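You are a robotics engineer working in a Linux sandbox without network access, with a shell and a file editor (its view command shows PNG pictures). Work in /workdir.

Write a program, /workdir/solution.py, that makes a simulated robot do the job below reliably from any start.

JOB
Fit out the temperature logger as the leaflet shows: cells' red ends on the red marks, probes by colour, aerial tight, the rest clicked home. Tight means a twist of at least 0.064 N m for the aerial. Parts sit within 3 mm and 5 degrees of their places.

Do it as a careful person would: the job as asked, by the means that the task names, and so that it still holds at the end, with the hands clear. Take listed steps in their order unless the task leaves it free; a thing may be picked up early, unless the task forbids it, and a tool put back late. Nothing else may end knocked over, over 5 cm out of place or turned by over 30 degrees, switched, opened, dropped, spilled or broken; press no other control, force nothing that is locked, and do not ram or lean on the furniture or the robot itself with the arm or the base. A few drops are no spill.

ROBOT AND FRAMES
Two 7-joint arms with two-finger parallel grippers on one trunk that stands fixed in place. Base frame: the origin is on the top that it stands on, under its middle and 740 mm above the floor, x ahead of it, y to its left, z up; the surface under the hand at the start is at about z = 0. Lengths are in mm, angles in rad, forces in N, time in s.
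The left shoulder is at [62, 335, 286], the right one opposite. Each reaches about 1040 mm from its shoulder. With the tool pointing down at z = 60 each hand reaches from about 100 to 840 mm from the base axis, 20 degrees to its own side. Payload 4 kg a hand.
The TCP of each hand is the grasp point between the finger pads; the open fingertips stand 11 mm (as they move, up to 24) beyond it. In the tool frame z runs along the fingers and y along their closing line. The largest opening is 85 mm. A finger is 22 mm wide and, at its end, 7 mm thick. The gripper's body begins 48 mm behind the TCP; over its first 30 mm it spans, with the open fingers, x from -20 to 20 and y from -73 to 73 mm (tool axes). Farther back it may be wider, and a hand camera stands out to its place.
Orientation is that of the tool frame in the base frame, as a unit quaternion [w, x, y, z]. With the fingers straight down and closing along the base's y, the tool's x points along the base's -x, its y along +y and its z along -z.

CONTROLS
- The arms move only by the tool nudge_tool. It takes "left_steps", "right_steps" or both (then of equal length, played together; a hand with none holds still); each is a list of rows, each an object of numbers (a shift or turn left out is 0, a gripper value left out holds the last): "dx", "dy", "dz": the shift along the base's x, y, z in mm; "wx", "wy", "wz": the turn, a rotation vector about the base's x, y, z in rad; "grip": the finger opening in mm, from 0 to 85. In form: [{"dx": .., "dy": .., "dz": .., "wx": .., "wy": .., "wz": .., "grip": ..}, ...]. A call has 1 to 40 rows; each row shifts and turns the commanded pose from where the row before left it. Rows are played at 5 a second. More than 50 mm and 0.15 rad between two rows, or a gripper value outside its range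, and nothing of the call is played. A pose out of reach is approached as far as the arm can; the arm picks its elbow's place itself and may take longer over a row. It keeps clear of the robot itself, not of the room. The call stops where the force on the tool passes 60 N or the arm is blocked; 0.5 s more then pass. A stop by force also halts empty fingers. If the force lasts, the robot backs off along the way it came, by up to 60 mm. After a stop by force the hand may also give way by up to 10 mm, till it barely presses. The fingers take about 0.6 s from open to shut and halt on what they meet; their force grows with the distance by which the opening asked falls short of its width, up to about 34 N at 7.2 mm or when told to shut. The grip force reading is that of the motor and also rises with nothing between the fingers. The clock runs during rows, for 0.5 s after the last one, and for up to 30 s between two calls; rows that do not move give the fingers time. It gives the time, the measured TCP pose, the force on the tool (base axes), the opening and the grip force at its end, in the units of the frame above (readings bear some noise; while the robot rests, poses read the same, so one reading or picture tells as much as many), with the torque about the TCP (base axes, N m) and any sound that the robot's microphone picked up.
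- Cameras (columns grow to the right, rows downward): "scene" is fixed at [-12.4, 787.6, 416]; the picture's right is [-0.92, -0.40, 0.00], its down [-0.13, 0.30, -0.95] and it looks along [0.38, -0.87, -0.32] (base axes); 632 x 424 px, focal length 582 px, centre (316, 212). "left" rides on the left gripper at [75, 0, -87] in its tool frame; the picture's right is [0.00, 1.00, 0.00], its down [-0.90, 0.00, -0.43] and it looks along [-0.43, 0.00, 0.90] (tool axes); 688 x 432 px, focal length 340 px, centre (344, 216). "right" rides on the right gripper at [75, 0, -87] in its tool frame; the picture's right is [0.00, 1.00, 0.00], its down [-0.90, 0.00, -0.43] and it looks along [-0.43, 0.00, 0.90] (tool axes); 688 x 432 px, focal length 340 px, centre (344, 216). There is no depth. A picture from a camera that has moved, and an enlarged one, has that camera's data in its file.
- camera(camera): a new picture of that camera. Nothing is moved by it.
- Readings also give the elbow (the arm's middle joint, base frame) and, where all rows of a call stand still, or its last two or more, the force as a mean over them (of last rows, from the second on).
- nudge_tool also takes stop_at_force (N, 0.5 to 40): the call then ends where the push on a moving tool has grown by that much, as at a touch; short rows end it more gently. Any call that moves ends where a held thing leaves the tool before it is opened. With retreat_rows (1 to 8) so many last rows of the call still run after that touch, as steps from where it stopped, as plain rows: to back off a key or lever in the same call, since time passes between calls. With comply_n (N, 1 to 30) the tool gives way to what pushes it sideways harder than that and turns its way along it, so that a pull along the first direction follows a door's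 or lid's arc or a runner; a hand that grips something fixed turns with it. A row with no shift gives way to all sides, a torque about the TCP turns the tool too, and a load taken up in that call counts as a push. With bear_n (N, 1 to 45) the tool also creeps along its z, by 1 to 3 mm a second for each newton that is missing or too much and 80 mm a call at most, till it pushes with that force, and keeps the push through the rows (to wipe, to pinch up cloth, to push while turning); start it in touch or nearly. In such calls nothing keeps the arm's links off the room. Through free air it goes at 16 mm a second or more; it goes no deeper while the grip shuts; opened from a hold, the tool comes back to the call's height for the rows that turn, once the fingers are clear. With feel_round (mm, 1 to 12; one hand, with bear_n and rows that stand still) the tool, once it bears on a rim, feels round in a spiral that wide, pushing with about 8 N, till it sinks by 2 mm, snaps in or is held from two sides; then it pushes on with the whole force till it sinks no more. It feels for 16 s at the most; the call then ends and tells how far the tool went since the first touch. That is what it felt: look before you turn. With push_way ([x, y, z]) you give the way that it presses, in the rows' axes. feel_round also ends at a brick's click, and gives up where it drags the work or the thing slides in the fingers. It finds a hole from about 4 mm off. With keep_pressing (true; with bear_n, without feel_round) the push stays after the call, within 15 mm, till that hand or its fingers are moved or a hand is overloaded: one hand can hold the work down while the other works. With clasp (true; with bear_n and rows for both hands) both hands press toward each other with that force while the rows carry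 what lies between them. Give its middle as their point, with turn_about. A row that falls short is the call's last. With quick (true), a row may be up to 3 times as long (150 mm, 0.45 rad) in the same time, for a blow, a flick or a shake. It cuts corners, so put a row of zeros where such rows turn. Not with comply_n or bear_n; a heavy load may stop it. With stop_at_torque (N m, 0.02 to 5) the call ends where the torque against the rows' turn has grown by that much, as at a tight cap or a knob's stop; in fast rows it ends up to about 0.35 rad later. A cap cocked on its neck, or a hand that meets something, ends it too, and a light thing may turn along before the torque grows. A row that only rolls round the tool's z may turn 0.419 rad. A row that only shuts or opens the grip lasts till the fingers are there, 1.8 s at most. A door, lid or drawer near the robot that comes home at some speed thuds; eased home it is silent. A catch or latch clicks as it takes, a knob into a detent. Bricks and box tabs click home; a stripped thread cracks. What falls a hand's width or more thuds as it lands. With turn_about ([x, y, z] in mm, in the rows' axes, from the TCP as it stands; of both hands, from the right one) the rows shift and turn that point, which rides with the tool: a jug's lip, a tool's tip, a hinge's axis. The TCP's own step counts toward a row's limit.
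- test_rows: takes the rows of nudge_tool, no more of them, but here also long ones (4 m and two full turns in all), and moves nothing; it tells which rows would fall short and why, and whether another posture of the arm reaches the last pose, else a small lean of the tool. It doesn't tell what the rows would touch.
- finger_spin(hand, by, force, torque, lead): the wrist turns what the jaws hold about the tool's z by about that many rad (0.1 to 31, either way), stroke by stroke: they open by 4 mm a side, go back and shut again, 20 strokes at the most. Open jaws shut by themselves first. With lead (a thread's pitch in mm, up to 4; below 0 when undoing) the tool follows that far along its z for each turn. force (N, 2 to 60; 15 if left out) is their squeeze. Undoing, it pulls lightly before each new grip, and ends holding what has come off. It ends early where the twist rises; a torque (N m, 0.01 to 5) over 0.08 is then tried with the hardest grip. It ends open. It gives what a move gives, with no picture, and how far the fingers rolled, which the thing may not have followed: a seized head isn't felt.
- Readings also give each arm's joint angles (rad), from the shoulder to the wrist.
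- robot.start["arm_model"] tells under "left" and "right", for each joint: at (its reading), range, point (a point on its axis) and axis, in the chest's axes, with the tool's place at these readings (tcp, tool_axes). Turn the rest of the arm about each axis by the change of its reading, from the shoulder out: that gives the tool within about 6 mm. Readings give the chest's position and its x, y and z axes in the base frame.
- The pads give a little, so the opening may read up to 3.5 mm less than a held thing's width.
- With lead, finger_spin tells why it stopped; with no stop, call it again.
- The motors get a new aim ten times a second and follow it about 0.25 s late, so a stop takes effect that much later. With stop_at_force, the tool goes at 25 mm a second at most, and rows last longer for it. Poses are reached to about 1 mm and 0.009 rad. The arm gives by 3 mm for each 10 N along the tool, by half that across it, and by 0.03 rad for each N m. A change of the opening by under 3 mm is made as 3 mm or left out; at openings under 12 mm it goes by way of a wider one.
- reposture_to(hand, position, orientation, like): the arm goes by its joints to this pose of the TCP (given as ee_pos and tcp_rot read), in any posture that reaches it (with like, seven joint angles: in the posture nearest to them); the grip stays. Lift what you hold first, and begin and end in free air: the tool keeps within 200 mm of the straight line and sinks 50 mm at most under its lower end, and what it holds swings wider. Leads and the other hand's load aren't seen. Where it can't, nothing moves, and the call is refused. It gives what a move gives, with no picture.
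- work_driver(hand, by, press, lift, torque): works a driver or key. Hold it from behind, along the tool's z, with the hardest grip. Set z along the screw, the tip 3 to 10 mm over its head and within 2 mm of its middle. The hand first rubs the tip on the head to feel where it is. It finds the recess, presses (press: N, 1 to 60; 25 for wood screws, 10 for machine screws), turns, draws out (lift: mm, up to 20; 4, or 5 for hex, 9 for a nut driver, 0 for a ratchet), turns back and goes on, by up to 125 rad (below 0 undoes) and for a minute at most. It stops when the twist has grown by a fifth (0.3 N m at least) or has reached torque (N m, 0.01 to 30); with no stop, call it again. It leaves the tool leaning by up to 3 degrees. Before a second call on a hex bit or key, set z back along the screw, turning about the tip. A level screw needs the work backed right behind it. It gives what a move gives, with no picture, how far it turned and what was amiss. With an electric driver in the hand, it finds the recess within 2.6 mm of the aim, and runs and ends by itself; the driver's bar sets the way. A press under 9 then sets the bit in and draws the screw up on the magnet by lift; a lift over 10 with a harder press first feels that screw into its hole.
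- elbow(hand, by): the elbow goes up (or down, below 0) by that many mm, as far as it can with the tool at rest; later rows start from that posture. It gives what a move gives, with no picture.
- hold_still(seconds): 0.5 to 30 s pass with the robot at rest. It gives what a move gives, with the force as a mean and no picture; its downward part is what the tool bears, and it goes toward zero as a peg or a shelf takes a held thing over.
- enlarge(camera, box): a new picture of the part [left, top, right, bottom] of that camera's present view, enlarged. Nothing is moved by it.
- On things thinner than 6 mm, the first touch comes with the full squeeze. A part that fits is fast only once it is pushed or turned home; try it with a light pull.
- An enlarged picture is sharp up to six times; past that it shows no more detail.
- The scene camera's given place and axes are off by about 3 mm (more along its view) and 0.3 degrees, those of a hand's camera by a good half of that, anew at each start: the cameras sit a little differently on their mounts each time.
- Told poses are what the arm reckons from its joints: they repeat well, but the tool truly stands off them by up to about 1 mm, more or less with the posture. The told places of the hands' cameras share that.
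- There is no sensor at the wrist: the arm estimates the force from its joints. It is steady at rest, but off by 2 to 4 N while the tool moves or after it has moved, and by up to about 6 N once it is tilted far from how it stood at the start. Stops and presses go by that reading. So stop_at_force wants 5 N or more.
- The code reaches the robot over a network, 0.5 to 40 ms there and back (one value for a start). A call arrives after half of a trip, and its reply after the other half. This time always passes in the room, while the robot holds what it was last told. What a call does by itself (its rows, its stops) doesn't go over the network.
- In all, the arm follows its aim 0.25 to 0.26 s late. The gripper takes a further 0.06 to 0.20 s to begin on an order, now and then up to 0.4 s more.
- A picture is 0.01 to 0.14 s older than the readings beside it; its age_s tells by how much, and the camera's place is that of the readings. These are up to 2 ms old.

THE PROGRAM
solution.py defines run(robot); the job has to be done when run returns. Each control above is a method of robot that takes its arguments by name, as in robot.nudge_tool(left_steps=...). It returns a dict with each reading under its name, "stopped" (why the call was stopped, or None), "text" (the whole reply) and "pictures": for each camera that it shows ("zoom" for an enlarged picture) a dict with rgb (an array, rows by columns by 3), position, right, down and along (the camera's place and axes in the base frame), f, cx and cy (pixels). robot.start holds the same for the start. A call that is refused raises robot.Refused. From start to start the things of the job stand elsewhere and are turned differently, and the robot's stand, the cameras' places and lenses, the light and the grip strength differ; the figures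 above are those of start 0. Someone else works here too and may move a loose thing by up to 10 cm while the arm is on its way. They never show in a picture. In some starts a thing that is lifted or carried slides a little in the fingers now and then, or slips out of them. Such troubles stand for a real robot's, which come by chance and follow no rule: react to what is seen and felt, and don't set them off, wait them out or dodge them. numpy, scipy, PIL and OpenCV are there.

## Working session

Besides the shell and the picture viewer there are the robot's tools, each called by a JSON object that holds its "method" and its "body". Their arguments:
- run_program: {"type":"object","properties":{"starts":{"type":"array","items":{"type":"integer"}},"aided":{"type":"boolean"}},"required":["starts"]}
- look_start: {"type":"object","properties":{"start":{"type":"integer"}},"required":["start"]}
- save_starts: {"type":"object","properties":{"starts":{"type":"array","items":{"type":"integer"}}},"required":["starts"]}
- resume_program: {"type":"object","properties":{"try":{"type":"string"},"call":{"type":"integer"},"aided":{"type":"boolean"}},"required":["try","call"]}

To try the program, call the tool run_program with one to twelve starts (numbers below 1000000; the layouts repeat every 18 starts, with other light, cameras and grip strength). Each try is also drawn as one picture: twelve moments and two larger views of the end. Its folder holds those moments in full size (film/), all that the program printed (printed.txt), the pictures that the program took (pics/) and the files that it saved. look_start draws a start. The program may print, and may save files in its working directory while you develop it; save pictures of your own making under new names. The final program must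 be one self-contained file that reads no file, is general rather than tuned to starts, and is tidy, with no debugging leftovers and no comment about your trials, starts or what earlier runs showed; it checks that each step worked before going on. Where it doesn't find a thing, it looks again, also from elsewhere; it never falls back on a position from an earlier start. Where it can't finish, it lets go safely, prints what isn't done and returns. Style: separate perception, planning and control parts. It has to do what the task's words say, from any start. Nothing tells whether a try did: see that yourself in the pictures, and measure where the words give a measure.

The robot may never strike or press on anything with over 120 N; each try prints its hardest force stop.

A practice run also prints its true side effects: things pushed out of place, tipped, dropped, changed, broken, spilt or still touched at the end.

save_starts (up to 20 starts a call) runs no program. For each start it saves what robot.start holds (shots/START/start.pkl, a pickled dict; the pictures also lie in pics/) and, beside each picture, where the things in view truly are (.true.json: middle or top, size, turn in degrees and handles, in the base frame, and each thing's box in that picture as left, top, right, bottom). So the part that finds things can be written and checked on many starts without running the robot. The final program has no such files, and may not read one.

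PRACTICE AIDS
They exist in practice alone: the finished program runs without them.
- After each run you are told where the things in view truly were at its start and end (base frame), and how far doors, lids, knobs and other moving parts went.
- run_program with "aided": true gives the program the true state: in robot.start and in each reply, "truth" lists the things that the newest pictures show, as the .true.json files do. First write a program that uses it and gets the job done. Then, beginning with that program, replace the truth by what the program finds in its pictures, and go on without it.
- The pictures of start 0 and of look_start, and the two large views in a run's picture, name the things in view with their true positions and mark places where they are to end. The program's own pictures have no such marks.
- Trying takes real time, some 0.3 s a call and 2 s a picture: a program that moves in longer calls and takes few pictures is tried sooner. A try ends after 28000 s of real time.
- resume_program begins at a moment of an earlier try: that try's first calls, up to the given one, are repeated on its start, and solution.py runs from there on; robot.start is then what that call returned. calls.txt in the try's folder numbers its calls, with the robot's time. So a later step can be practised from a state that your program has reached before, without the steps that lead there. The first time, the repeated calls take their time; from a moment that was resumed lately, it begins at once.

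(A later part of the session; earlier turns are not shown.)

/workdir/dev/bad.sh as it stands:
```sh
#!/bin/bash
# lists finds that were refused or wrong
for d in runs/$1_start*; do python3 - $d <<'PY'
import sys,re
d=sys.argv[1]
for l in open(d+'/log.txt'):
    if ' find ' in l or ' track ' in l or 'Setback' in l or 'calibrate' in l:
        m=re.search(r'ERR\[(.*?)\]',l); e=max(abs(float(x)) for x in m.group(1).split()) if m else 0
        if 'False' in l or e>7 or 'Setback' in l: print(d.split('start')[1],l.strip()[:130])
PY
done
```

```bash
cd /workdir && sed -n 331,660p src/e_control.py; cat dev/log.py
```

```text
            raise
        self.lookouts[thing].append(views[0].tool)
        return views

    def look_closely(self, thing):
        """Measures a thing and checks what lies near it; tells whether it is there."""
        scene = self.scene
        on_case = distance(thing.pose, scene.case.pose) < 130
        if not on_case:
            self.use_nearer(thing.middle)
        views = self.close_views(thing)
        if views and on_case and not scene.track(scene.case, views):
            self.find_case()
            views = self.close_views(thing)
        if views and (thing.fast and scene.track(thing, views) or scene.find(thing, views, thing.middle, 60)):
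            scene.review(views, thing)
            thing.doubtful = False
            return True
        scene.phantoms.append(Thing("phantom", thing.kind, thing.pose))
        scene.lose(thing)
        return False

    def examine(self, thing):
        """Makes sure of a thing's pose; if it isn't where it was, looks round there, then everywhere."""
        scene = self.scene
        if thing.pose is not None and self.look_closely(thing):
            return
        scene.phantoms.clear()
        place, sides = thing.last_place, []
        for wide in (False, False, True, True):
            if wide:
                views = self.survey()
                scene.review(views)
                scene.find(thing, views, proof=0.6)
            elif place is not None:
                with contextlib.suppress(Setback):
                    sides.append(self.look_round(place, sides)[0].tool)
            if thing.pose is not None and self.look_closely(thing):
                scene.phantoms.clear()
                return
        thing.last_place, thing.strictness = place, max(0.65, 0.78 * thing.strictness)
        raise Setback(f"the {thing.name} is not to be seen")

    def find_case(self):
        """Makes sure of the case's pose, wherever it has gone."""
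        scene, tried = self.scene, []
        for _ in range(2):
            views = self.look_at(scene.case.pose[:3, 3], 330, 620, tried)
            tried.append(views[0].tool)
            if scene.track(scene.case, views) or scene.find(scene.case, views):
                return views
        if not scene.find(scene.case, self.survey()):
            raise Setback("the case is not to be seen")
        return self.look_at(scene.case.pose[:3, 3], 330, 620)

    # ----- handling

    def check_part(self, part):
        """A last look at a part from just over it. One that is twice measured alike counts as there."""
        view = self.arm.look(part.middle, 3 * part.kind.radius + 40)
        if not self.scene.track(part, [view], leeway((3, 3, 0.1), (0.002, 0.002, 0.02)), 0.7):
            before, self.missed_at[part] = self.missed_at.get(part), part.pose
            if before is None or mismatch(part.kind, before, part.pose) > 5:
                raise Setback(f"the {part.name} is no longer where it was")

    def pick(self, part, move):
        arm, kind, relief = self.use(move.side), part.kind, self.relief()
        planned, tool = part.pose, move.pick.tool
        grasp = inverse(tool) @ planned
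        tips = carry(tool, Z * tip_reach(move.width))
        height = max(30, carry(planned, kind.corners)[:, 2].max() + 14 - tips[2])
        hover = shifted(tool, tool[:3, 2] * height / tool[2, 2])
        rise = max(0, 10 - relief.room(carry(hover, arm.cloud(move.pick.gap)), 6))
        hover = shifted(hover, Z * rise) if rise < 40 else shifted(tool, way_out(tool) * height)
        try:
            arm.travel(relief, hover, move.pick.gap)
        except Setback:
            arm.planner.shunned.append(tool)
            raise
        self.check_part(part)
        tool = kind.nearest_twin(part.pose, planned) @ inverse(grasp)
        above = shifted(tool, way_out(tool) * height)
        if distance(arm.pose, above) > 8:
            arm.travel(relief, above)
        arm.settle(above, 0.6)
        if arm.feel_to(shifted(tool, way_out(tool) * 2)) > 3:
            arm.give_up(tool, above, f"something is in the way of the fingers at the {part.name}")
        arm.feel_to(tool)
        note("pick at", part, inverse(tool) @ arm.pose, arm.reading("contact_force"))  # DEV
        arm.grip(0)
        note("gripped", arm.gap, move.width)  # DEV
        if not move.width - 4 < arm.gap < move.width + 2.5:
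            arm.grip(move.pick.gap)
            arm.give_up(tool, above, f"the fingers did not close on the {part.name} as they should")
        arm.load = Load(part, squared(inverse(arm.pose) @ tool, grasp, kind), move.width, arm.gap, tool @ grasp)
        self.scene.lose(part)
        self.presses[part], self.lookouts[part], part.strictness = 0, [], 1.0
        arm.follow([shifted(arm.pose, Z * 22)], 6)

    def put_down(self, hold):
        arm, load = self.arm, self.arm.load
        if not is_over(arm.pose, hold.tool):
            over = shifted(hold.tool, Z * (20 + load.sag))
            arm.travel(self.relief(), over)
            arm.settle(over, 0.8)
        arm.feel_to(shifted(hold.tool, -Z), 5)
        self.scene.place(load.part, arm.pose @ load.grasp)
        arm.grip(hold.gap)

    def put_for(self, goals, like):
        load = self.arm.load
        return best_put(self.arm.planner, self.relief(), load.part.kind, load.grasp, load.width, goals, like)

    def let_go(self):
        """Puts what a hand still holds back where it came from, or else on the bare table."""
        for arm in self.arms.values():
            if arm.load:
                load = self.use(arm.side).load
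                back = Hold(load.origin @ inverse(load.grasp), load.width + PLAYS[-1][0], 0)
                spots = itertools.chain(*parking_poses(self.relief(), load.part.kind))
                if is_over(arm.pose, back.tool):
                    self.put_down(back)
                else:
                    home = None if load.sag else self.put_for([load.origin], back.tool)
                    self.put_down(home or self.put_for(spots, arm.pose) or back)

    def aim(self):
        """Measures the part in the fingers and the case under it; tells whether the case is there."""
        arm, scene, load = self.arm, self.scene, self.arm.load
        held = arm.held()
        views = [arm.look(), arm.look((held.middle + scene.seat(load.part)[:3, 3]) / 2, 3 * held.kind.radius + 30)]
        if not scene.regauge(held, views) and load.part not in self.distrusted:
            self.distrusted.add(load.part)
            arm.distrust_load()
        load.grasp = inverse(arm.pose) @ held.pose
        for view in views:
            view.hand[1:] = [held]
        return scene.track(scene.case, views, leeway((5, 5, 0.3), (0.001, 0.001, 0.05)), 0.8)

    def deliver(self, put):
        """Takes the load to its seat; if it has slid, or the case has moved, or it misses, aims anew."""
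        arm, load = self.arm, self.arm.load
        part, kind = load.part, load.part.kind
        for _ in range(4):
            hover = shifted(put.tool, Z * (kind.handling.depth + 16))
            arm.travel(self.relief(), hover)
            aimed = self.aim()
            if not aimed:
                self.find_case()
                self.use(arm.side)
            seat = self.scene.seat(part)
            tool = kind.nearest_twin(seat, put.tool @ load.grasp) @ inverse(load.grasp)
            note("aim", inverse(put.tool) @ tool)  # DEV
            if distance(tool, put.tool) > 3.5 or turn_between(tool, put.tool) > 0.05:
                put = self.put_for([seat], tool)
                if put is None:
                    break
                aimed = aimed and distance(put.tool, tool) < 2 and distance(hover, tool) < kind.handling.depth + 28
            if aimed and self.insert(tool):
                part.pose = seat
                return arm.grip(put.gap)
        raise Setback(f"the {part.name} could not be brought into its seat")

    def insert(self, tool):
        """Lowers the load and pushes or screws it home; tells whether it may be let go there."""
        arm, part = self.arm, self.arm.load.part
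        handling = part.kind.handling
        arm.settle(shifted(tool, Z * (handling.depth + 8)), 1.0)
        arm.settle(shifted(tool, Z * (handling.depth + 2.5)), 0.3)
        clicks = self.link.clicks
        on_rim = arm.feel_to(tool, 5) > handling.entry
        note("touch", arm.pose[:3, 3] - tool[:3, 3], arm.reading("contact_force"))  # DEV
        if on_rim:
            on_rim = not arm.feel_in(handling.force)
            note("felt", arm.pose[:3, 3] - tool[:3, 3], arm.reading("contact_force"), self.link.clicks - clicks)  # DEV
        if part.kind is AERIAL:
            entered = not on_rim and arm.pose[2, 3] - tool[2, 3] > 1.5
            if entered:
                part.pose = self.scene.seat(part)
                part.fast = self.screw_down(tool)
        else:
            if self.link.clicks == clicks:
                arm.push_down(handling.force)
                note("pushed", arm.pose[:3, 3] - tool[:3, 3], arm.reading("contact_force"), self.link.clicks - clicks)  # DEV
            if self.link.clicks == clicks and distance(arm.pose, tool) > 3:
                arm.feel_in(handling.force)
                note("felt", arm.pose[:3, 3] - tool[:3, 3], arm.reading("contact_force"), self.link.clicks - clicks)  # DEV
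            part.fast = self.link.clicks > clicks
            entered = part.fast or arm.pose[2, 3] - tool[2, 3] < 0.6 * handling.depth
        if not entered:
            arm.follow([shifted(arm.pose, Z * 20)], 5)
        return entered

    def screw_down(self, tool):
        """Turns the aerial between the fingers, down to a tool pose, and tells whether it ends tight."""
        arm = self.arm
        arm.grip(25)
        for rise, torque in ((3, 0.12), (0, 0.12), (0, 0.12), (0, 0.08)):
            arm.feel_to(shifted(arm.pose, Z * min(0, tool[2, 3] + rise - arm.pose[2, 3])), 5)
            reply = self.link.call("finger_spin", hand=arm.side, by=31, force=20, torque=torque, lead=1.0)
            note("spin", reply["stopped"], reply.get("fingers rolled"), arm.pose[2, 3] - tool[2, 3], arm.gap)  # DEV
            if reply["stopped"]:
                break
        return "twist" in str(reply["stopped"])

    def drive_home(self, part):
        """Presses a part that stands in its seat home with the fingertips, or screws it down."""
        self.presses[part] += 1
        standing = shifted(self.scene.seat(part), Z * self.scene.misfit(part)[1])
        choice = best_press(self.planners, self.relief(part), part.kind, standing)
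        if choice is None:
            raise Setback(f"there is no room for the fingers over the {part.name}")
        arm, hold = self.use(choice[0]), choice[1]
        over = shifted(hold.tool, Z * (15 if hold.gap == 0 else part.kind.corners[:, 2].max()))
        arm.travel(self.relief(), over, hold.gap)
        arm.settle(over)
        if part.kind is AERIAL:
            arm.feel_to(hold.tool)
            part.fast = self.screw_down(shifted(hold.tool, self.scene.seat(part)[:3, 3] - standing[:3, 3]))
        else:
            arm.feel_to(shifted(hold.tool, -Z * 4), 5)
            arm.push_down(PRESS_FORCE)
            note("pressed", part, arm.pose[:3, 3] - hold.tool[:3, 3])  # DEV
            part.fast = True
        arm.follow([over], 10)

    def shove(self, part):
        """Shoves a part that can't be gripped where it lies into the open."""
        choice = best_shove(self.planners, self.relief(part), part.kind, part.pose)
        if choice is None:
            raise Setback(f"there is no room to take hold of the {part.name}")
        side, tool, shift = choice
        note("shove", part.name, side, tool, shift)  # DEV
        arm, over = self.use(side), shifted(tool, Z * 25)
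        arm.travel(self.relief(), over, 0)
        arm.settle(over)
        if arm.feel_to(tool) > 3:
            arm.give_up(tool, over, f"something is in the way of the fingers at the {part.name}")
        arm.feel_to(shifted(tool, shift))
        self.scene.place(part, shifted(part.pose, (arm.pose - tool)[:3, 3] * (1, 1, 0)))
        arm.follow([shifted(arm.pose, -3 * unit(shift))], 3)

    # ----- the job

    def fit_step(self, part):
        """Looks at a part and does the next thing that it needs; tells whether it is fitted."""
        scene = self.scene
        for other in scene.loose():
            if other.doubtful and other is not part:
                with contextlib.suppress(Setback):
                    self.examine(other)
                other.doubtful = False
        self.examine(part)
        sideways, upward, turn = scene.misfit(part)
        note("misfit", part.name, sideways, upward, turn, part.fast)  # DEV
        if scene.is_home(part):
            part.fitted, part.pose = True, scene.seat(part)
        elif sideways < 3.5 and turn < 0.2 and upward < part.kind.handling.depth and (
                self.presses[part] < 2 or part.kind is AERIAL and upward < 5):
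            self.drive_home(part)
        else:
            move = next_move(self.planners, self.relief(part), part, scene.seat(part))
            note("move", part.name, move)  # DEV
            if move is None:
                self.shove(part)
            elif np.allclose(move.goal, scene.seat(part)):
                self.pick(part, move)
                self.deliver(move.put)
            else:
                self.pick(part, move)
                self.put_down(move.put)
        return part.fitted

    def inspect(self):
        """Looks the logger over; a part that doesn't show in its seat counts as not fitted."""
        scene, views = self.scene, self.find_case()
        for part in scene.parts:
            shown = scene.showing(part, views)
            if shown:
                part.fitted = scene.track(part, shown, leeway((1,) * 3, (0.01,) * 3), 0.8) and scene.is_home(part)
                note("inspected", part.name, *scene.misfit(part), part.fitted)  # DEV
        return True

    def persist(self, step):
        """Repeats a step until it is done, and tells whether it is."""
        for _ in range(self.ATTEMPTS):
            try:
                self.let_go()
                if step():
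                    return True
            except Setback as setback:
                print(f"Setback: {setback}.")
        return False

    def fit_all(self):
        """Fits the parts that are not yet fitted, in their order; stops at one that can't be."""
        return all(part.fitted or self.persist(functools.partial(self.fit_step, part)) for part in self.scene.parts)

    def run(self):
        if self.persist(self.take_stock) and self.fit_all() and self.persist(self.inspect):
            self.fit_all()
        self.persist(self.park)
        missing = [part.name for part in self.scene.parts if not part.fitted]
        print(f"Not fitted: {', '.join(missing)}." if missing else "All parts are fitted.")


def run(robot):
    Job(robot).run()

# ---- development logging (not in the final build)
import pickle, time as _time
np.set_printoptions(precision=1, suppress=True, linewidth=200)
_D = dict(n=0, t=0, truth={}, calls=0, log=open("log.txt", "w"), saves=0)
def _f(v):
    if isinstance(v, Thing): return v.name
    if isinstance(v, Move):
        l = lambda T: round(math.degrees(angle_between(-Z, T[:3, 2])))
        return f"{v.side} w{v.width} cost {v.cost:.2f} ({v.pick.cost:.2f},{v.put.cost:.2f}) lean {l(v.pick.tool)},{l(v.put.tool)} gaps {v.pick.gap},{v.put.gap} to {v.goal[:3,3]}"
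    if isinstance(v, np.ndarray) and v.shape == (4, 4): return f"{v[:3,3]}r{np.degrees(rotvec(v))}"
    if isinstance(v, (float, np.floating)): return f"{v:.2f}"
    if isinstance(v, list) and v and isinstance(v[0], View): return f"<{len(v)}v>"
    return str(v)[:260]
def _save(tag, thing, pose, views):
    _D["saves"] += 1
    ims = []
    for v in views[:3]:
        im = (255 * (v.rgb / 255.) ** 0.7).astype(np.uint8)
        if pose is not None:
            o = Outline(thing.kind, pose, v, [])
            for uv in v.project(o.points): cv2.circle(im, tuple((uv * 16).round().astype(int)), 14, (0, 255, 0), -1, cv2.LINE_AA, 4)
        ims.append(im)
    cv2.imwrite(f"o{_D['saves']:03d}_{tag}_{thing.name.replace(' ', '_')}.jpg", np.hstack(ims)[..., ::-1])
    return _D["saves"]
_NAMES = {"first cell": "lithium cell", "second cell": "lithium cell", "cover": "battery cover", "display": "display module", "case": "logger case", "leaflet": "logger leaflet"}
def _err(thing, pose):
    c = _D["truth"].get(_NAMES.get(thing.name, thing.name))
    if not c or pose is None: return ""
    m = carry(pose, thing.kind.centre) if thing.kind.level is None else pose[:3, 3]
    t = min(c, key=lambda t: np.linalg.norm(m - t["centre"]))
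    return f"ERR{m - t['centre']}" if thing.kind.level is None else f"ERR{(m - t['centre'])[:2]}"
def note(tag, *v):
    extra = ""
    if tag in ("find", "track", "calibrate"):
        extra = _err(v[0], v[1]); extra += f" #{_save(tag, v[0], v[1], v[-1])}"
        v = (v[0], None if v[1] is None else carry(v[1], v[0].kind.centre), None if v[1] is None else f"tilt{math.degrees(angle_between(Z, v[1][:3,2])):.0f}", *v[2:])
    if tag == "in hand":
        held, tool, firm, slid, took, views = v; k = held.kind; was = inverse(tool) @ held.pose
        def d(sg):
            a = inverse(tool) @ sg.pose
            return f"{carry(a, k.centre) - carry(was, k.centre)} ry{np.degrees(rotvec(a @ inverse(was)))[1]:.1f} {sg.support:.2f} {_err(held, sg.pose)}"
        best = slid if took else firm
        extra = f"#{_save('hand', held, best.pose, views)}"
        v = (held, "firm", d(firm), "slid", d(slid), "SLID" if took else "")
    line = f"[{_D['calls']} {_D['t']:.0f}s] {tag} " + " ".join(map(_f, v)) + " " + extra
    print(line, file=_D["log"], flush=True)
    if tag in ("short", "no way"): print(line[:200])
def heard(name, arguments, reply):
    _D["calls"] += 1; _D["t"] = reply.get("time_s", _D["t"])
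    if "pictures" in reply and name in ("camera", "enlarge"):
        seen = {}
        for t in reply.get("truth", []): seen.setdefault(t["name"], []).append(t)
        _D["truth"].update(seen)
    if name == "test_rows":
        if "short" in reply["text"]: note("test_rows", reply["text"])
    elif reply.get("heard") or (reply.get("stopped") and "stop_at_force" not in arguments) or "feel_round" in arguments:
        note("reply", name, reply.get("heard"), reply.get("stopped"), {k: v for k, v in reply.items() if not k.startswith(("left_", "right_", "left j", "right j", "chest", "truth", "pictures", "text", "time_s", "stopped", "heard", "stops so"))})
_print = print
def print(*a, **k):
    _print(*a, **k)
    if "file" not in k: _print(f"[{_D['calls']}]", *a, file=_D["log"], flush=True)
_trace = open("trace.txt", "w"); _events = open("events.pkl", "wb")
_heard = heard
def heard(name, arguments, reply):
    _heard(name, arguments, reply)
    side = next((s for s in ("left", "right") if f"{s}_steps" in arguments), arguments.get("hand") or arguments.get("camera"))
    rows = arguments.get(f"{side}_steps", [])
    tot = np.array([[r.get(k, 0) for k in ("dx", "dy", "dz")] for r in rows]).sum(0) if rows else ""
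    grip = [r["grip"] for r in rows if "grip" in r]
    opts = {k: v for k, v in arguments.items() if not k.endswith("_steps") and k not in ("hand", "camera", "like", "orientation")}
    g = lambda k: reply.get(f"{side}_{k}")
    _print(_D["calls"], f"{_D['t']:.1f}", name, side, len(rows) or "", tot, grip or "", opts or "", *(() if name in ("test_rows", "camera", "enlarge") else ("->", g("ee_pos"), "F", g("contact_force"), "T", g("wrist_torque"), "gap", g("finger_gap"), reply.get("heard") or "", str(reply.get("stopped") or "")[:90])), file=_trace, flush=True)
_view_init = View.__init__
def _vi(self, *a):
    _view_init(self, *a); self.call = _D["calls"]; self.gap = a[3]
View.__init__ = _vi
def _dump(what, scene, thing, views, **k):
    things = [scene.case, scene.leaflet, *scene.boards, *scene.parts]
    pickle.dump(dict(what=what, n=_D["saves"] + 1, name=thing.name, k=k, truth=dict(_D["truth"]),
        held=(thing.pose if what == 'regauge' else None), things={t.name: (t.pose, t.fast, t.fitted) for t in things},
        views=[dict(call=v.call, told=v.told, focal=v.focal, centre=v.centre, tool=v.tool, held=[(t.name, t.pose) for t in v.hand[1:]], gap=v.gap, cast=v.camera.cast, error=v.camera.error) for v in views]), _events); _events.flush()
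def _wrap(name):
    old = getattr(Scene, name)
    def new(self, thing, views, *a, **k):
        _dump(name, self, thing, views, a=a, kw=k); return old(self, thing, views, *a, **k)
    setattr(Scene, name, new)
for _n in ("find", "track", "regauge"):
    if hasattr(Scene, _n): _wrap(_n)
```

{"method": "run_program", "body": {"starts": [100,102,103,104,105,106], "aided": true}}

```text
start 100: the program ran to its end; ended at 1063 s after 613 calls; force stops 0; side effects: none; picture: runs/025_start100/film.png
truly, at the start (base frame, mm): logger case middle [301.0, 90.0, 29.0], turned -79.0 degrees; lithium cell middle [392.0, 478.0, 13.0], turned -20.0 degrees; lithium cell middle [342.0, 271.0, 23.0], turned 12.0 degrees; battery cover middle [425.0, 382.0, 28.0], turned -103.0 degrees; display module middle [321.0, -151.0, 22.0], turned 146.0 degrees; memory stick middle [457.0, -183.0, 6.0], turned 11.0 degrees; aerial middle [364.0, -198.0, 53.0], turned -88.0 degrees; red probe middle [416.0, -127.0, 55.0], turned -88.0 degrees; yellow probe middle [418.0, -203.0, 55.0], turned -88.0 degrees; green probe middle [414.0, -89.0, 55.0], turned -88.0 degrees; purple probe middle [417.0, -165.0, 55.0], turned -88.0 degrees; probe board middle [358.0, -148.0, 13.0], turned -88.0 degrees; logger leaflet middle [582.0, 164.0, 133.0], turned -87.0 degrees; battery board middle [365.0, 350.0, 7.0], turned -89.0 degrees
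truly, at the end (base frame, mm): logger case middle [301.0, 90.0, 29.0], turned -80.0 degrees; battery cover middle [253.0, 81.0, 52.0], turned -80.0 degrees; display module middle [288.0, 143.0, 40.0], turned -80.0 degrees; memory stick middle [304.0, 60.0, 48.0], turned -80.0 degrees; aerial middle [358.0, 15.0, 82.0], turned -94.0 degrees; red probe middle [327.0, 180.0, 65.0], turned -95.0 degrees; yellow probe middle [334.0, 142.0, 65.0], turned -66.0 degrees; green probe middle [341.0, 105.0, 65.0], turned -95.0 degrees; purple probe middle [348.0, 68.0, 65.0], turned -91.0 degrees; battery board middle [365.0, 350.0, 7.0], turned -89.0 degrees
All parts are fitted.

start 102: the program ran to its end; ended at 1056 s after 624 calls; force stops 0; side effects: none; picture: runs/025_start102/film.png
truly, at the start (base frame, mm): logger case middle [304.0, 76.0, 29.0], turned -72.0 degrees; lithium cell middle [282.0, 422.0, 23.0], turned 131.0 degrees; lithium cell middle [277.0, 359.0, 23.0], turned -2.0 degrees; battery cover middle [370.0, 395.0, 26.0], turned -72.0 degrees; display module middle [318.0, -100.0, 22.0], turned 77.0 degrees; memory stick middle [268.0, -274.0, 6.0], turned 114.0 degrees; aerial middle [312.0, -205.0, 53.0], turned -90.0 degrees; red probe middle [366.0, -136.0, 55.0], turned -90.0 degrees; yellow probe middle [366.0, -212.0, 55.0], turned -90.0 degrees; green probe middle [366.0, -98.0, 55.0], turned -90.0 degrees; purple probe middle [366.0, -174.0, 55.0], turned -90.0 degrees; logger leaflet middle [538.0, 114.0, 133.0], turned -89.0 degrees; probe board middle [308.0, -155.0, 13.0], turned -90.0 degrees; battery board middle [318.0, 349.0, 7.0], turned -89.0 degrees
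truly, at the end (base frame, mm): logger case middle [304.0, 76.0, 29.0], turned -72.0 degrees; battery cover middle [257.0, 61.0, 52.0], turned -72.0 degrees; display module middle [284.0, 127.0, 40.0], turned -72.0 degrees; memory stick middle [310.0, 47.0, 48.0], turned 108.0 degrees; aerial middle [370.0, 9.0, 82.0], turned -93.0 degrees; red probe middle [318.0, 169.0, 65.0], turned -90.0 degrees; yellow probe middle [329.0, 133.0, 65.0], turned -91.0 degrees; green probe middle [341.0, 97.0, 65.0], turned -89.0 degrees; purple probe middle [353.0, 61.0, 65.0], turned -88.0 degrees; battery board middle [318.0, 348.0, 7.0], turned -88.0 degrees
Setback: the display is no longer where it was.
All parts are fitted.

start 103: the program ran to its end; ended at 1144 s after 671 calls; force stops 0; side effects: none; picture: runs/025_start103/film.png
truly, at the start (base frame, mm): logger case middle [191.0, -31.0, 29.0], turned 17.0 degrees; lithium cell middle [231.0, 441.0, 13.0], turned -166.0 degrees; lithium cell middle [251.0, 168.0, 23.0], turned -174.0 degrees; battery cover middle [322.0, 232.0, 26.0], turned -95.0 degrees; display module middle [274.0, -197.0, 22.0], turned -99.0 degrees; memory stick middle [151.0, -220.0, 6.0], turned -4.0 degrees; aerial middle [284.0, -296.0, 53.0], turned -84.0 degrees; red probe middle [331.0, -222.0, 55.0], turned -84.0 degrees; yellow probe middle [339.0, -298.0, 55.0], turned -84.0 degrees; green probe middle [327.0, -184.0, 55.0], turned -84.0 degrees; purple probe middle [335.0, -260.0, 55.0], turned -84.0 degrees; logger leaflet middle [522.0, 86.0, 133.0], turned -87.0 degrees; probe board middle [275.0, -247.0, 13.0], turned -84.0 degrees
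truly, at the end (base frame, mm): logger case middle [191.0, -31.0, 29.0], turned 17.0 degrees; battery cover middle [206.0, -78.0, 52.0], turned -163.0 degrees; display module middle [140.0, -51.0, 40.0], turned 17.0 degrees; memory stick middle [221.0, -25.0, 48.0], turned -162.0 degrees; aerial middle [259.0, 34.0, 82.0], turned -71.0 degrees; red probe middle [98.0, -16.0, 65.0], turned -76.0 degrees; yellow probe middle [135.0, -5.0, 65.0], turned -98.0 degrees; green probe middle [171.0, 6.0, 65.0], turned -138.0 degrees; purple probe middle [207.0, 18.0, 65.0], turned -102.0 degrees
[363 583s] no way right True [214.   -5.9  96.6]r[ 89.1 121.3 -27. ] [1.34, -1.763, 1.819, 2.389, 1.798, 0.532, 0.295] 
Setback: the red probe has slid in the fingers.
All parts are fitted.

start 104: the program ran to its end; ended at 1063 s after 631 calls; force stops 0; side effects: none; picture: runs/025_start104/film.png
truly, at the start (base frame, mm): logger case middle [289.0, -28.0, 29.0], turned -136.0 degrees; lithium cell middle [277.0, 285.0, 23.0], turned -2.0 degrees; lithium cell middle [255.0, 124.0, 13.0], turned 149.0 degrees; battery cover middle [401.0, 225.0, 22.0], turned -95.0 degrees; display module middle [222.0, -238.0, 22.0], turned 128.0 degrees; memory stick middle [407.0, -321.0, 10.0], turned -87.0 degrees; aerial middle [309.0, -312.0, 53.0], turned -85.0 degrees; red probe middle [357.0, -238.0, 55.0], turned -85.0 degrees; yellow probe middle [363.0, -314.0, 55.0], turned -85.0 degrees; green probe middle [354.0, -201.0, 55.0], turned -85.0 degrees; purple probe middle [360.0, -276.0, 55.0], turned -85.0 degrees; logger leaflet middle [565.0, 0.0, 133.0], turned -95.0 degrees; probe board middle [301.0, -262.0, 13.0], turned -85.0 degrees
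truly, at the end (base frame, mm): logger case middle [289.0, -28.0, 29.0], turned -137.0 degrees; battery cover middle [255.0, 8.0, 52.0], turned -137.0 degrees; display module middle [327.0, 12.0, 40.0], turned -137.0 degrees; memory stick middle [265.0, -46.0, 48.0], turned -136.0 degrees; aerial middle [257.0, -116.0, 82.0], turned -80.0 degrees; red probe middle [379.0, 0.0, 65.0], turned -83.0 degrees; yellow probe middle [351.0, -27.0, 65.0], turned -79.0 degrees; green probe middle [324.0, -53.0, 65.0], turned -111.0 degrees; purple probe middle [296.0, -79.0, 65.0], turned -79.0 degrees
[358 590s] no way right True [220.4 -20.  154.2]r[ 46.6 173.9   0. ] [2.857, -1.014, 1.325, 2.255, 0.99, 1.393, 0.634] 
All parts are fitted.

start 105: the program ran to its end; ended at 994 s after 596 calls; force stops 0; side effects: none; picture: runs/025_start105/film.png
truly, at the start (base frame, mm): logger case middle [249.0, 23.0, 29.0], turned 150.0 degrees; lithium cell middle [278.0, 340.0, 23.0], turned 0.0 degrees; lithium cell middle [249.0, 241.0, 23.0], turned 160.0 degrees; battery cover middle [335.0, 244.0, 28.0], turned -113.0 degrees; display module middle [299.0, -204.0, 22.0], turned -125.0 degrees; memory stick middle [283.0, -295.0, 16.0], turned -78.0 degrees; aerial middle [325.0, -262.0, 53.0], turned -78.0 degrees; red probe middle [364.0, -184.0, 55.0], turned -78.0 degrees; yellow probe middle [380.0, -258.0, 55.0], turned -78.0 degrees; green probe middle [357.0, -146.0, 55.0], turned -78.0 degrees; purple probe middle [372.0, -221.0, 55.0], turned -78.0 degrees; logger leaflet middle [537.0, 151.0, 133.0], turned -86.0 degrees; probe board middle [311.0, -214.0, 13.0], turned -78.0 degrees; battery board middle [313.0, 305.0, 7.0],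 turned -90.0 degrees
truly, at the end (base frame, mm): logger case middle [249.0, 23.0, 29.0], turned 149.0 degrees; battery cover middle [274.0, 65.0, 52.0], turned -31.0 degrees; display module middle [298.0, -3.0, 40.0], turned 150.0 degrees; memory stick middle [225.0, 41.0, 48.0], turned 149.0 degrees; aerial middle [155.0, 29.0, 82.0], turned -77.0 degrees; red probe middle [300.0, -56.0, 65.0], turned -86.0 degrees; yellow probe middle [267.0, -37.0, 65.0], turned -84.0 degrees; green probe middle [235.0, -18.0, 65.0], turned -63.0 degrees; purple probe middle [202.0, 2.0, 65.0], turned -66.0 degrees; battery board middle [313.0, 305.0, 7.0], turned -90.0 degrees
All parts are fitted.

start 106: the program ran to its end; ended at 998 s after 589 calls; force stops 0; side effects: none; picture: runs/025_start106/film.png
truly, at the start (base frame, mm): logger case middle [284.0, 68.0, 29.0], turned -78.0 degrees; lithium cell middle [298.0, 401.0, 23.0], turned -7.0 degrees; lithium cell middle [339.0, 291.0, 23.0], turned 83.0 degrees; battery cover middle [365.0, 409.0, 28.0], turned -92.0 degrees; display module middle [333.0, -109.0, 22.0], turned 94.0 degrees; memory stick middle [275.0, -209.0, 35.0], turned -95.0 degrees; aerial middle [327.0, -214.0, 53.0], turned -95.0 degrees; red probe middle [387.0, -150.0, 55.0], turned -95.0 degrees; yellow probe middle [380.0, -226.0, 55.0], turned -95.0 degrees; green probe middle [390.0, -112.0, 55.0], turned -95.0 degrees; purple probe middle [383.0, -188.0, 55.0], turned -95.0 degrees; logger leaflet middle [552.0, 42.0, 133.0], turned -85.0 degrees; probe board middle [327.0, -164.0, 13.0], turned -95.0 degrees; battery board middle [328.0, 362.0, 7.0], turned -97.0 degrees
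truly, at the end (base frame, mm): logger case middle [284.0, 68.0, 29.0], turned -78.0 degrees; battery cover middle [236.0, 58.0, 52.0], turned -78.0 degrees; display module middle [269.0, 120.0, 41.0], turned -78.0 degrees; memory stick middle [287.0, 38.0, 48.0], turned -78.0 degrees; aerial middle [342.0, -6.0, 82.0], turned -77.0 degrees; red probe middle [307.0, 159.0, 65.0], turned -94.0 degrees; yellow probe middle [315.0, 122.0, 65.0], turned -64.0 degrees; green probe middle [323.0, 84.0, 65.0], turned -100.0 degrees; purple probe middle [331.0, 47.0, 65.0], turned -101.0 degrees; battery board middle [328.0, 362.0, 7.0], turned -97.0 degrees
[568 975s] short left stopped in row 3 (left hand): the held thing left the tool; the commanded pose is now the measured one [307.6 158.3 105.4]r[113.  140.    0.2] [307.4 158.5 167.3]r[113.2 139.9   
Setback: the left arm did not get where it was sent.
All parts are fitted.
```

```bash
cd /workdir; dev/sum.sh 025; dev/bad.sh 025; tail -30 runs/025_start106/log.txt | cut -c1-260; grep -n -B12 -A6 "^56[0-9] " runs/025_start106/trace.txt | sed -n 10,40p | cut -c1-240
```

```text
100 322:memory stick(57,34) cost3.1; spin-15.88/2.30; spinT2.51/3.70; 485:green probe(0,0) touch9.8; 487:felt[0.4, -0.7, -0.2] clicks1
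102 252:miss track display 0.24; 252:Setback: the display is no longer where it was.; 365:memory stick(56,34) touch9.7; 367:felt[0.6, 0.5, -0.2] clicks1; spin-15.53/2.20; spinT3.51/6.20; 550:yellow probe(0,0) touch10.0; 552:felt[0.6, 0.2, 0.6] clicks1; 599:red probe(11,11) touch10.2; 601:felt[0.4, -0.7, 0.6] clicks1
103 117:miss track battery board 0.25; 352:memory stick(58,34) cost3.21; 363:no way right True ; 378:memory stick(58,34) touch10.4; 380:felt[-1.7, 3.7, 1.0] clicks0; 382:memory stick(58,34) noclick0.7; 384:felt[-1.0, 3.7, -1.5] clicks1; 395:misfit memory stick 0.94 0.73 0.05 True ; 404:aerial(0,0) cost3.13; spin-16.93/1.99; spinT1.68/2.49; 608:Setback: the red probe has slid in the fingers.; 647:red probe(0,0) touch15.1; 649:felt[0.9, 0.1, 3.0] clicks1
104 288:memory stick(31,56) cost4.42; 320:memory stick(47,45) cost3.2; 346:memory stick(47,45) touch9.7; 348:felt[2.5, -2.2, 2.3] clicks0; 350:memory stick(47,45) noclick2.2; 352:felt[2.8, -1.4, 2.0] clicks0; 358:no way right True ; 378:pressed memory stick [-0.   1.5 -5.1] ; 398:aerial(0,0) cost3.02; 421:aerial(0,0) touch9.7; 423:felt[0.7, -0.3, 5.8] clicks0; spin-15.88/6.06; spinT2.37/4.06; 516:green probe(0,0) touch12.3; 518:felt[-0.4, -0.1, 0.6] clicks1
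105 277:memory stick(34,34) cost3.26; 340:memory stick(56,34) touch8.6; 342:felt[-2.3, -3.8, 0.1] clicks1; 353:misfit memory stick 0.73 0.71 0.06 True ; 382:aerial(0,0) touch10.3; 384:felt[1.8, -1.9, 5.6] clicks0; spin-17.28/3.69; spinT1.38/1.59; 428:purple probe(0,0) touch10.7; 430:felt[-0.4, -0.1, 1.1] clicks1; 474:green probe(0,0) touch9.0; 476:felt[2.7, -0.9, 4.0] clicks0
106 253:felt[-0.7, -1.9, 5.1] clicks0; 266:misfit display 0.98 1.88 0.01 True ; spin-16.06/4.08; spinT2.51/3.28; 399:purple probe(0,0) touch14.5; 401:felt[-0.0, -0.7, 2.1] clicks1; 489:yellow probe(0,0) touch9.9; 491:felt[-0.0, 0.3, 0.9] clicks1; 539:red probe(11,11) touch9.0; 541:felt[-0.4, 1.8, 7.4] clicks0; 543:red probe(11,11) noclick6.8; 545:felt[-2.5, 0.1, 6.9] clicks0; 567:pressed red probe [  0.2  -0.3 -10.2] ; 568:short left stopped; 568:Setback: the left arm did not get where it was sent.
102 [61 99s] find purple probe [ 355.2 -164.4   63.4] tilt15 0.26 False <6v> ERR[-10.8   9.6   8.4] #9
102 [252 407s] track display [ 317.1 -100.9   22. ] tilt0 0.24 False <1v> ERR[-0.9 -0.9  0. ] #49
102 [252] Setback: the display is no longer where it was.
103 [58 87s] find battery board [235.4 240.4   5.1] tilt0 0.28 False <6v> ERR[-42.6   4.3] #14
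103 [67 124s] find battery board [232.  -29.2   5. ] tilt0 0.01 False <3v> ERR[ -46.  -265.2] #20
103 [67 124s] find display [ 282.8 -198.    22.7] tilt0 0.31 False <3v> ERR[ 8.8 -1.   0.7] #21
103 [97 181s] find battery board [217.3 240.3   4.7] tilt0 0.47 True <3v> ERR[-60.7   4.3] #34
103 [117 210s] track battery board [217.8 241.2   5.1] tilt0 0.25 False <4v> ERR[-60.2   5.2] #46
103 [608] Setback: the red probe has slid in the fingers.
104 [59 86s] find second cell [276.4 285.3  14.9] tilt90 0.50 True <6v> ERR[-0.6  0.3 -8.1] #6
104 [59 86s] find yellow probe [ 358.1 -331.5   46.5] tilt90 0.23 False <6v> ERR[ -4.9 -17.5  -8.5] #11
106 [60 97s] find first cell [298.2 402.8  14.8] tilt88 0.54 True <6v> ERR[ 0.2  1.8 -8.2] #5
106 [568] Setback: the left arm did not get where it was sent.
[566 973s] reply nudge_tool snap None {} 
[566 973s] bore [308.4 157.4  88.3]r[113.1 139.9   0.4] [-1.3, 0.9, 31.8] 
[567 974s] reply nudge_tool None stopped in row 3 (left hand): the held thing left the tool; the commanded pose is now the measured one {} 
[567 974s] pressed red probe [  0.2  -0.3 -10.2] 
[568 975s] reply nudge_tool None stopped in row 3 (left hand): the held thing left the tool; the commanded pose is now the measured one {} 
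[568 975s] short left stopped in row 3 (left hand): the held thing left the tool; the commanded pose is now the measured one [307.6 158.3 105.4]r[113.  140.    0.2] [307.4 158.5 167.3]r[113.2 139.9   0. ] [0.55, 0.335, -0.065, 2.26, 0.042, 0.546, -2.431] 
[568] [568 975s] short left stopped in row 3 (left hand): the held thing left the tool; the commanded pose is now the measured one [307.6 158.3 105.4]r[113.  140.    0.2] [307.4 158.5 167.3]r[113.2 139.9   
[568] Setback: the left arm did not get where it was sent.
[578 982s] track case [283.9  67.3  25.9] tilt0 0.57 True <3v> ERR[ 1.9 -0.3] #97
[578 982s] track red probe [307.7 158.9  64.1] tilt0 0.61 True <3v> ERR[ 0.7 -0.1 -0.9] #98
[578 982s] misfit red probe 0.78 0.54 0.00 True 
[587 990s] track case [284.1  68.   26.2] tilt0 0.65 True <3v> ERR[2.  0.4] #99
[587 990s] track cover [235.9  57.7  50.4] tilt0 0.51 True <3v> ERR[-0.1 -0.3 -1.6] #100
[587 990s] inspected cover 0.17 0.28 0.00 True 
[587 990s] track display [269.7 120.3  39.5] tilt0 0.45 True <3v> ERR[ 0.7  0.3 -1.5] #101
[587 990s] inspected display 0.86 1.20 0.00 True 
[587 990s] track memory stick [286.9  38.3  45.9] tilt0 0.67 True <3v> ERR[-0.1  0.3 -2.1] #102
[587 990s] inspected memory stick 0.55 0.20 0.00 True 
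[587 990s] track aerial [342.6  -5.5  80.6] tilt0 0.77 True <3v> ERR[ 0.6  0.5 -1.4] #103
[587 990s] inspected aerial 0.11 0.38 0.01 True 
[587 990s] track purple probe [331.4  47.4  63.3] tilt0 0.58 True <3v> ERR[ 0.4  0.4 -1.7] #104
[587 990s] inspected purple probe 0.14 -0.39 0.00 True 
[587 990s] track green probe [323.5  84.7  63.4] tilt0 0.55 True <3v> ERR[ 0.5  0.7 -1.6] #105
[587 990s] inspected green probe 0.24 -0.36 0.00 True 
[587 990s] track yellow probe [315.5 121.8  63.7] tilt0 0.55 True <3v> ERR[ 0.5 -0.2 -1.3] #106
[587 990s] inspected yellow probe 0.20 -0.13 0.00 True 
[587 990s] track red probe [307.7 159.2  63.6] tilt0 0.50 True <1v> ERR[ 0.7  0.2 -1.4] #107
[587 990s] inspected red probe 0.44 -0.24 0.00 True 
[589 998s] parked left [66.1, 336.9, 707.2] [-0.185, 0.01, 0.454, 1.613, -0.002, 1.518, -0.923] 
[589] All parts are fitted.
557-557 946.9 test_rows left 32 [-96.6   0.1 -30.2]  
558-558 957.1 nudge_tool left 32 [-96.6   0.1 -30.2] [9.0]  -> [309.0, 158.5, 167.8] F [1.0, 0.4, 0.3] T [-0.1, 0.12, 0.01] gap 8.8  
559-559 958.2 nudge_tool left 3 [-1.6 -0.  -0.5]   -> [306.8, 158.3, 167.8] F [1.1, 0.4, 0.4] T [-0.08, 0.19, 0.1] gap 8.8  
560:560 959.3 nudge_tool left 3 [ 0.6  0.2 -0.5]   -> [307.6, 158.8, 166.5] F [0.6, -0.1, 0.9] T [-0.08, -0.03, 0.04] gap 8.8  
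561:561 960.4 nudge_tool left 3 [-0.2 -0.3  0.8]   -> [307.0, 158.1, 167.9] F [1.8, 0.5, -0.2] T [-0.17, 0.27, 0.02] gap 8.8  
562:562 961.5 nudge_tool left 3 [ 0.4  0.4 -0.6]   -> [307.7, 158.6, 166.7] F [2.7, 1.0, 0.6] T [-0.14, 0.35, 0.1] gap 8.8  
563:563 962.7 nudge_tool left 3 [-0.3 -0.1  0.6]   -> [307.9, 158.6, 167.7] F [2.6, 1.2, -0.1] T [-0.11, 0.3, 0.03] gap 8.8  
564:564 969.3 nudge_tool left 32 [ -0.5  -0.1 -77.2]  {'stop_at_force': 5} -> [307.3, 158.6, 95.5] F [2.5, 0.7, -0.5] T [-0.14, 0.34, 0.03] gap 8.8  stopped in row 31 (left hand): the force on the tool changed by as much as was asked; the 
565:565 970.5 nudge_tool left 4 [ 0.1 -0.1 -5. ]  {'stop_at_force': 5} -> [308.0, 158.1, 94.8] F [1.3, 0.6, 0.6] T [-0.15, 0.2, -0.02] gap 9.2  stopped in row 3 (left hand): the force on the tool changed by as much as was asked; the c
566:566 972.6 nudge_tool left 8 [0 0 0]  {'bear_n': 33, 'push_way': [0, 0, -1]} -> [308.4, 157.4, 88.3] F [-1.3, 0.9, 31.8] T [-0.24, 0.54, 0.06] gap 11.1 snap 
567:567 974.0 nudge_tool left 3 [0.  0.  8.9]   -> [307.6, 158.2, 84.3] F [1.9, -0.1, 0.0] T [-0.15, 0.33, 0.06] gap 15.5  stopped in row 3 (left hand): the held thing left the tool; the commanded pose is now the 
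568:568 974.9 nudge_tool left 11 [-0.2  0.3 83. ]   -> [307.6, 158.3, 105.4] F [0.8, 0.8, -0.4] T [-0.18, 0.14, -0.07] gap 8.0  stopped in row 3 (left hand): the held thing left the tool; the commanded pose is now the 
569:569 974.9 test_rows left 8 [ 47.6 -84.   97.1]  
570-570 976.5 nudge_tool left 4 [ 0.   0.  45.9]   -> [307.3, 157.9, 152.0] F [1.1, -0.3, -0.7] T [0.07, 0.11, 0.06] gap 8.0  
571-571 978.6 nudge_tool left 8 [ 47.9 -83.6  50.5] [85.0]  -> [355.6, 74.8, 201.7] F [0.3, 1.8, -0.9] T [-0.36, -0.02, -0.04] gap 85.3  
572-572 978.6 enlarge left    {'box': [27, 0, 396, 232]}
573-573 978.6 test_rows left 7 [-14.5 142.8   0.8]  
574-574 980.5 nudge_tool left 7 [-14.5 142.8   0.8] [85.0]  -> [340.8, 217.5, 203.2] F [3.0, 1.2, 1.1] T [-0.27, 0.5, 0.06] gap 85.3  
575-575 980.5 enlarge left    {'box': [198, 167, 495, 353]}
```

```bash
cd /workdir && dev/sum.sh 019; echo; dev/sum.sh 021; echo; sed -n '/^\[53[0-9] /,/^\[56[0-9] /p' runs/025_start106/log.txt | cut -c1-260
```

```text
73 330:memory stick(57,34) cost3.69; 339:no way right False; 340:Setback: reposture_to was refused: it found no way there; nothing move; 354:memory stick(58,34) cost3.7; 368:no way right False; 369:Setback: reposture_to was refused: it found no way there; nothing move; 384:memory stick(57,34) cost3.67; 394:no way right False; 466:no way right False; spin-17.98/3.65; spinT0.72/3.65; 543:purple probe(0,0) touch11.1; 588:green probe(0,0) touch11.2; 677:red probe(0,0) touch12.4; 679:red probe(0,0) noclick11.8; 681:felt[-0.3, -0.1, -0.3] clicks1
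74 170:second cell(19,11) noclick-0.7; 181:Setback: there is no room to take hold of the second cell.; 201:pressed second cell [-0.   1.3 -2.7] ; 363:no way right False; spin-17.98/6.09; spinT3.56/6.59; 474:purple probe(0,0) touch12.3; 523:green probe(0,0) touch13.4; 525:green probe(0,0) noclick6.4; 527:felt[2.2, -0.2, 3.2] clicks0; 549:pressed green probe [ 0.2 -1.  -5.4] 
75 377:memory stick(56,34) touch8.9; 390:misfit memory stick 0.70 0.42 0.06 True ; 424:aerial(0,0) touch9.1; spin-17.98/7.80; spinT6.16/7.10; 473:purple probe(0,0) touch10.8; 518:green probe(0,0) touch9.4; 606:red probe(0,0) touch10.1
76 338:memory stick(45,45) cost3.37; 363:memory stick(45,45) touch9.0; spin-17.98/1.73; spinT0.54/1.33; 550:yellow probe(0,0) touch11.7
78 189:cover(14,0) SLID; 294:memory stick(56,34) cost3.03; 295:no way right True ; 373:aerial(0,0) touch8.9; spin-14.31/7.02; spinT6.72/8.82; 515:yellow probe(0,0) touch8.6
79 132:no way left True [; 306:memory stick(56,34) cost3.11; spin-17.80/4.03; spinT0.73/3.13; 429:purple probe(0,0) touch10.6; 569:red probe(11,11) touch12.5
80 103:Setback: the first cell slipped out of the fingers.; 307:memory stick(45,45) cost3.23; spin-17.80/4.26; spinT3.77/4.66; 425:purple probe(0,0) touch14.1; 427:purple probe(0,0) noclick10.8; 429:felt[0.7, -0.2, 0.9] clicks1; 521:yellow probe(0,0) touch9.8
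81 191:cover(0,0) SLID; 367:memory stick(57,34) touch9.7; 369:memory stick(57,34) noclick5.9; 371:felt[1.6, -2.4, 0.3] clicks1; 382:misfit memory stick 0.93 0.99 0.05 True ; spin-15.53/3.47; spinT3.37/2.47; 504:green probe(0,0) touch9.9; 597:red probe(0,0) touch12.8
85 283:miss track memory stick 0.02; 283:Setback: the memory stick is no longer where it was.; 335:no way right False; 374:aerial(0,0) cost3.12; spin-12.91/1.94; spinT7.70/5.64; 450:purple probe(0,0) touch8.9; 493:green probe(0,0) touch12.0; 495:green probe(0,0) noclick9.4; 497:felt[-0.8, 0.1, -0.5] clicks1; 612:miss track display 0.24

82 354:memory stick(57,34) touch11.4; 356:felt[2.0, 0.8, 0.9] clicks1; spin-17.98/1.80; spinT0.73/0.10; 446:purple probe(0,0) touch12.9; 448:felt[0.3, 0.1, 0.8] clicks1; 599:red probe(11,11) touch12.9; 601:felt[0.9, 1.6, 1.3] clicks1
83 307:memory stick(56,34) cost3.07; 381:aerial(0,0) touch9.5; 383:felt[2.2, -0.1, 5.7] clicks0; spin-17.98/5.62; spinT1.20/5.92; 426:purple probe(0,0) touch13.4; 428:felt[-0.1, -0.4, 0.8] clicks1; 470:green probe(0,0) touch11.5; 472:felt[0.1, -0.6, 0.8] clicks1; 560:red probe(11,11) touch12.2; 562:felt[0.1, -1.1, -0.1] clicks1
84 250:miss track display 0.21; 250:Setback: the display is no longer where it was.; 365:memory stick(58,34) cost3.62; 390:memory stick(58,34) touch9.1; 392:felt[1.8, 1.5, 2.7] clicks0; 394:memory stick(58,34) noclick2.6; 396:felt[3.0, 0.5, 1.8] clicks0; 416:pressed memory stick [ 2.   0.8 -5.2] ; spin-17.98/1.30; spinT0.72/2.30; 555:green probe(0,0) touch9.6; 557:felt[-0.0, -0.1, 0.0] clicks1; 602:yellow probe(0,0) touch11.9; 604:felt[0.0, -0.1, -0.0] clicks1
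86 290:memory stick(28,56) cost4.19; 294:miss track memory stick 0.07; 294:Setback: the memory stick is no longer where it was.; 305:miss find memory stick 0.04; 358:memory stick(56,34) cost4.01; 409:aerial(0,0) cost3.02; spin-16.06/4.22; spinT2.62/3.62; 478:purple probe(0,0) touch12.5; 480:felt[-0.3, -0.1, 0.6] clicks1; 527:green probe(0,0) touch10.8; 529:felt[0.1, 0.5, 0.6] clicks1; 558:no way right True 
87 186:Setback: there is no room to take hold of the cover.; 195:Setback: there is no room to take hold of the cover.; 204:Setback: there is no room to take hold of the cover.; 213:Setback: there is no room to take hold of the cover.; 222:Setback: there is no room to take hold of the cover.; 231:Setback: there is no room to take hold of the cover.; 332:memory stick(34,34) cost3.22; 390:memory stick(56,34) touch13.5; 392:felt[-2.3, -4.7, 1.3] clicks1; 403:misfit memory stick 0.70 0.98 0.05 True ; 442:aerial(0,0) touch6.9; 444:felt[0.8, -3.0, -2.7] clicks0; 450:aerial(0,0) SLID; spin-0.00/-0.55; 471:miss find aerial 0.11; 480:miss find aerial 0.19; 498:miss find aerial 0.24; 529:miss find aerial 0.39; 547:miss find aerial 0.31; 547:Setback: the aerial is not to be seen.; 565:miss find aerial 0.40; 574:miss find aerial 0.43; 575:no way right True ; 597:miss find aerial 0.16; 620:no way left False ; 622:no way left False ; 624:no way left False ; 624:Setback: the left arm has no way to its goal.; 630:no way left False ; 632:no way left False ; 634:no way left False ; 634:Setback: the left arm has no way to its goal.; 640:no way left False ; 642:no way left False ; 644:no way left False ; 644:Setback: the left arm has no way to its goal.; 650:no way left False ; 652:no way left False ; 654:no way left False ; 654:Setback: the left arm has no way to its goal.; 657:no way left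 False ; 659:no way left False ; 661:no way left False ; 661:Setback: the left arm has no way to its goal.; 664:no way left False ; 666:no way left False ; 668:no way left False ; 668:Setback: the left arm has no way to its goal.; 674:no way left False ; 676:no way left False ; 678:no way left False ; 678:Setback: the left arm has no way to its goal.; 684:no way left False ; 686:no way left False ; 688:no way left False ; 688:Setback: the left arm has no way to its goal.; 691:no way left False ; 693:no way left False ; 695:no way left False ; 695:Setback: the left arm has no way to its goal.; 698:no way left False ; 700:no way left False ; 702:no way left False ; 702:Setback: the left arm has no way to its goal.; 704:Not fitted: aerial, purple probe, green probe, yellow probe, red probe
89 308:memory stick(56,34) cost3.18; spin-14.84/1.80; spinT3.82/6.90; 479:green probe(0,0) touch10.1; 481:felt[-0.1, 0.2, 0.3] clicks1; 597:miss track display 0.26

[533 908s] in hand red probe firm [ 0.4 -0.6  0.3] ry-0.0 0.37 ERR[-0.2 -1.  -0.4] slid [-1.2 -0.6  5.8] ry0.0 0.37 ERR[ 0.1 -0.5 -6.1]  #93
[533 908s] track case [283.9  67.4  26.3] tilt0 0.78 True <2v> ERR[ 1.8 -0.2] #94
[533 908s] aim [ 0.7  0.4 -0.9]r[ 0.  -0.1  0. ] 
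[539 916s] touch [-0.2 -0.8  9. ] [2.2, 0.0, -2.4] 
[540 925s] reply nudge_tool None stopped in row 3 (left hand): it sank and bears again, or is held from two sides; the commanded pose is now the measured one {'the left tool went since the first touch': [-0.2, 2.6, -1.0]} 
[540 925s] bore [308.1 162.7  72.4]r[  80.9 -148.7   11.6] [2.2, -0.8, -0.5] 
[541 926s] felt [-0.4  1.8  7.4] [2.3, -1.0, -0.7] 0 
[542 928s] bore [308.2 162.7  71.8]r[  80.8 -148.9   11.8] [-0.5, 1.2, 21.9] 
[543 929s] pushed [-0.3  1.8  6.8] [1.8, -0.2, 4.0] 0 
[544 936s] reply nudge_tool None stopped in row 3 (left hand): it sank and bears again, or is held from two sides; the commanded pose is now the measured one {'the left tool went since the first touch': [-2.1, -1.6, 0.2]} 
[544 936s] bore [306.  161.1  71.9]r[  81.  -150.4   12.4] [2.1, 1.2, 0.5] 
[545 938s] felt [-2.5  0.1  6.9] [2.3, 1.4, 0.0] 0 
[556 947s] track case [283.9  67.6  26.3] tilt0 0.78 True <3v> ERR[1.8 0. ] #95
[556 947s] find red probe [306.8 158.2  68.7] tilt0 0.59 True <3v> ERR[-0.2 -0.8 -0.3] #96
[556 947s] misfit red probe 0.62 4.76 0.00 False 
[566 973s] reply nudge_tool snap None {} 
```

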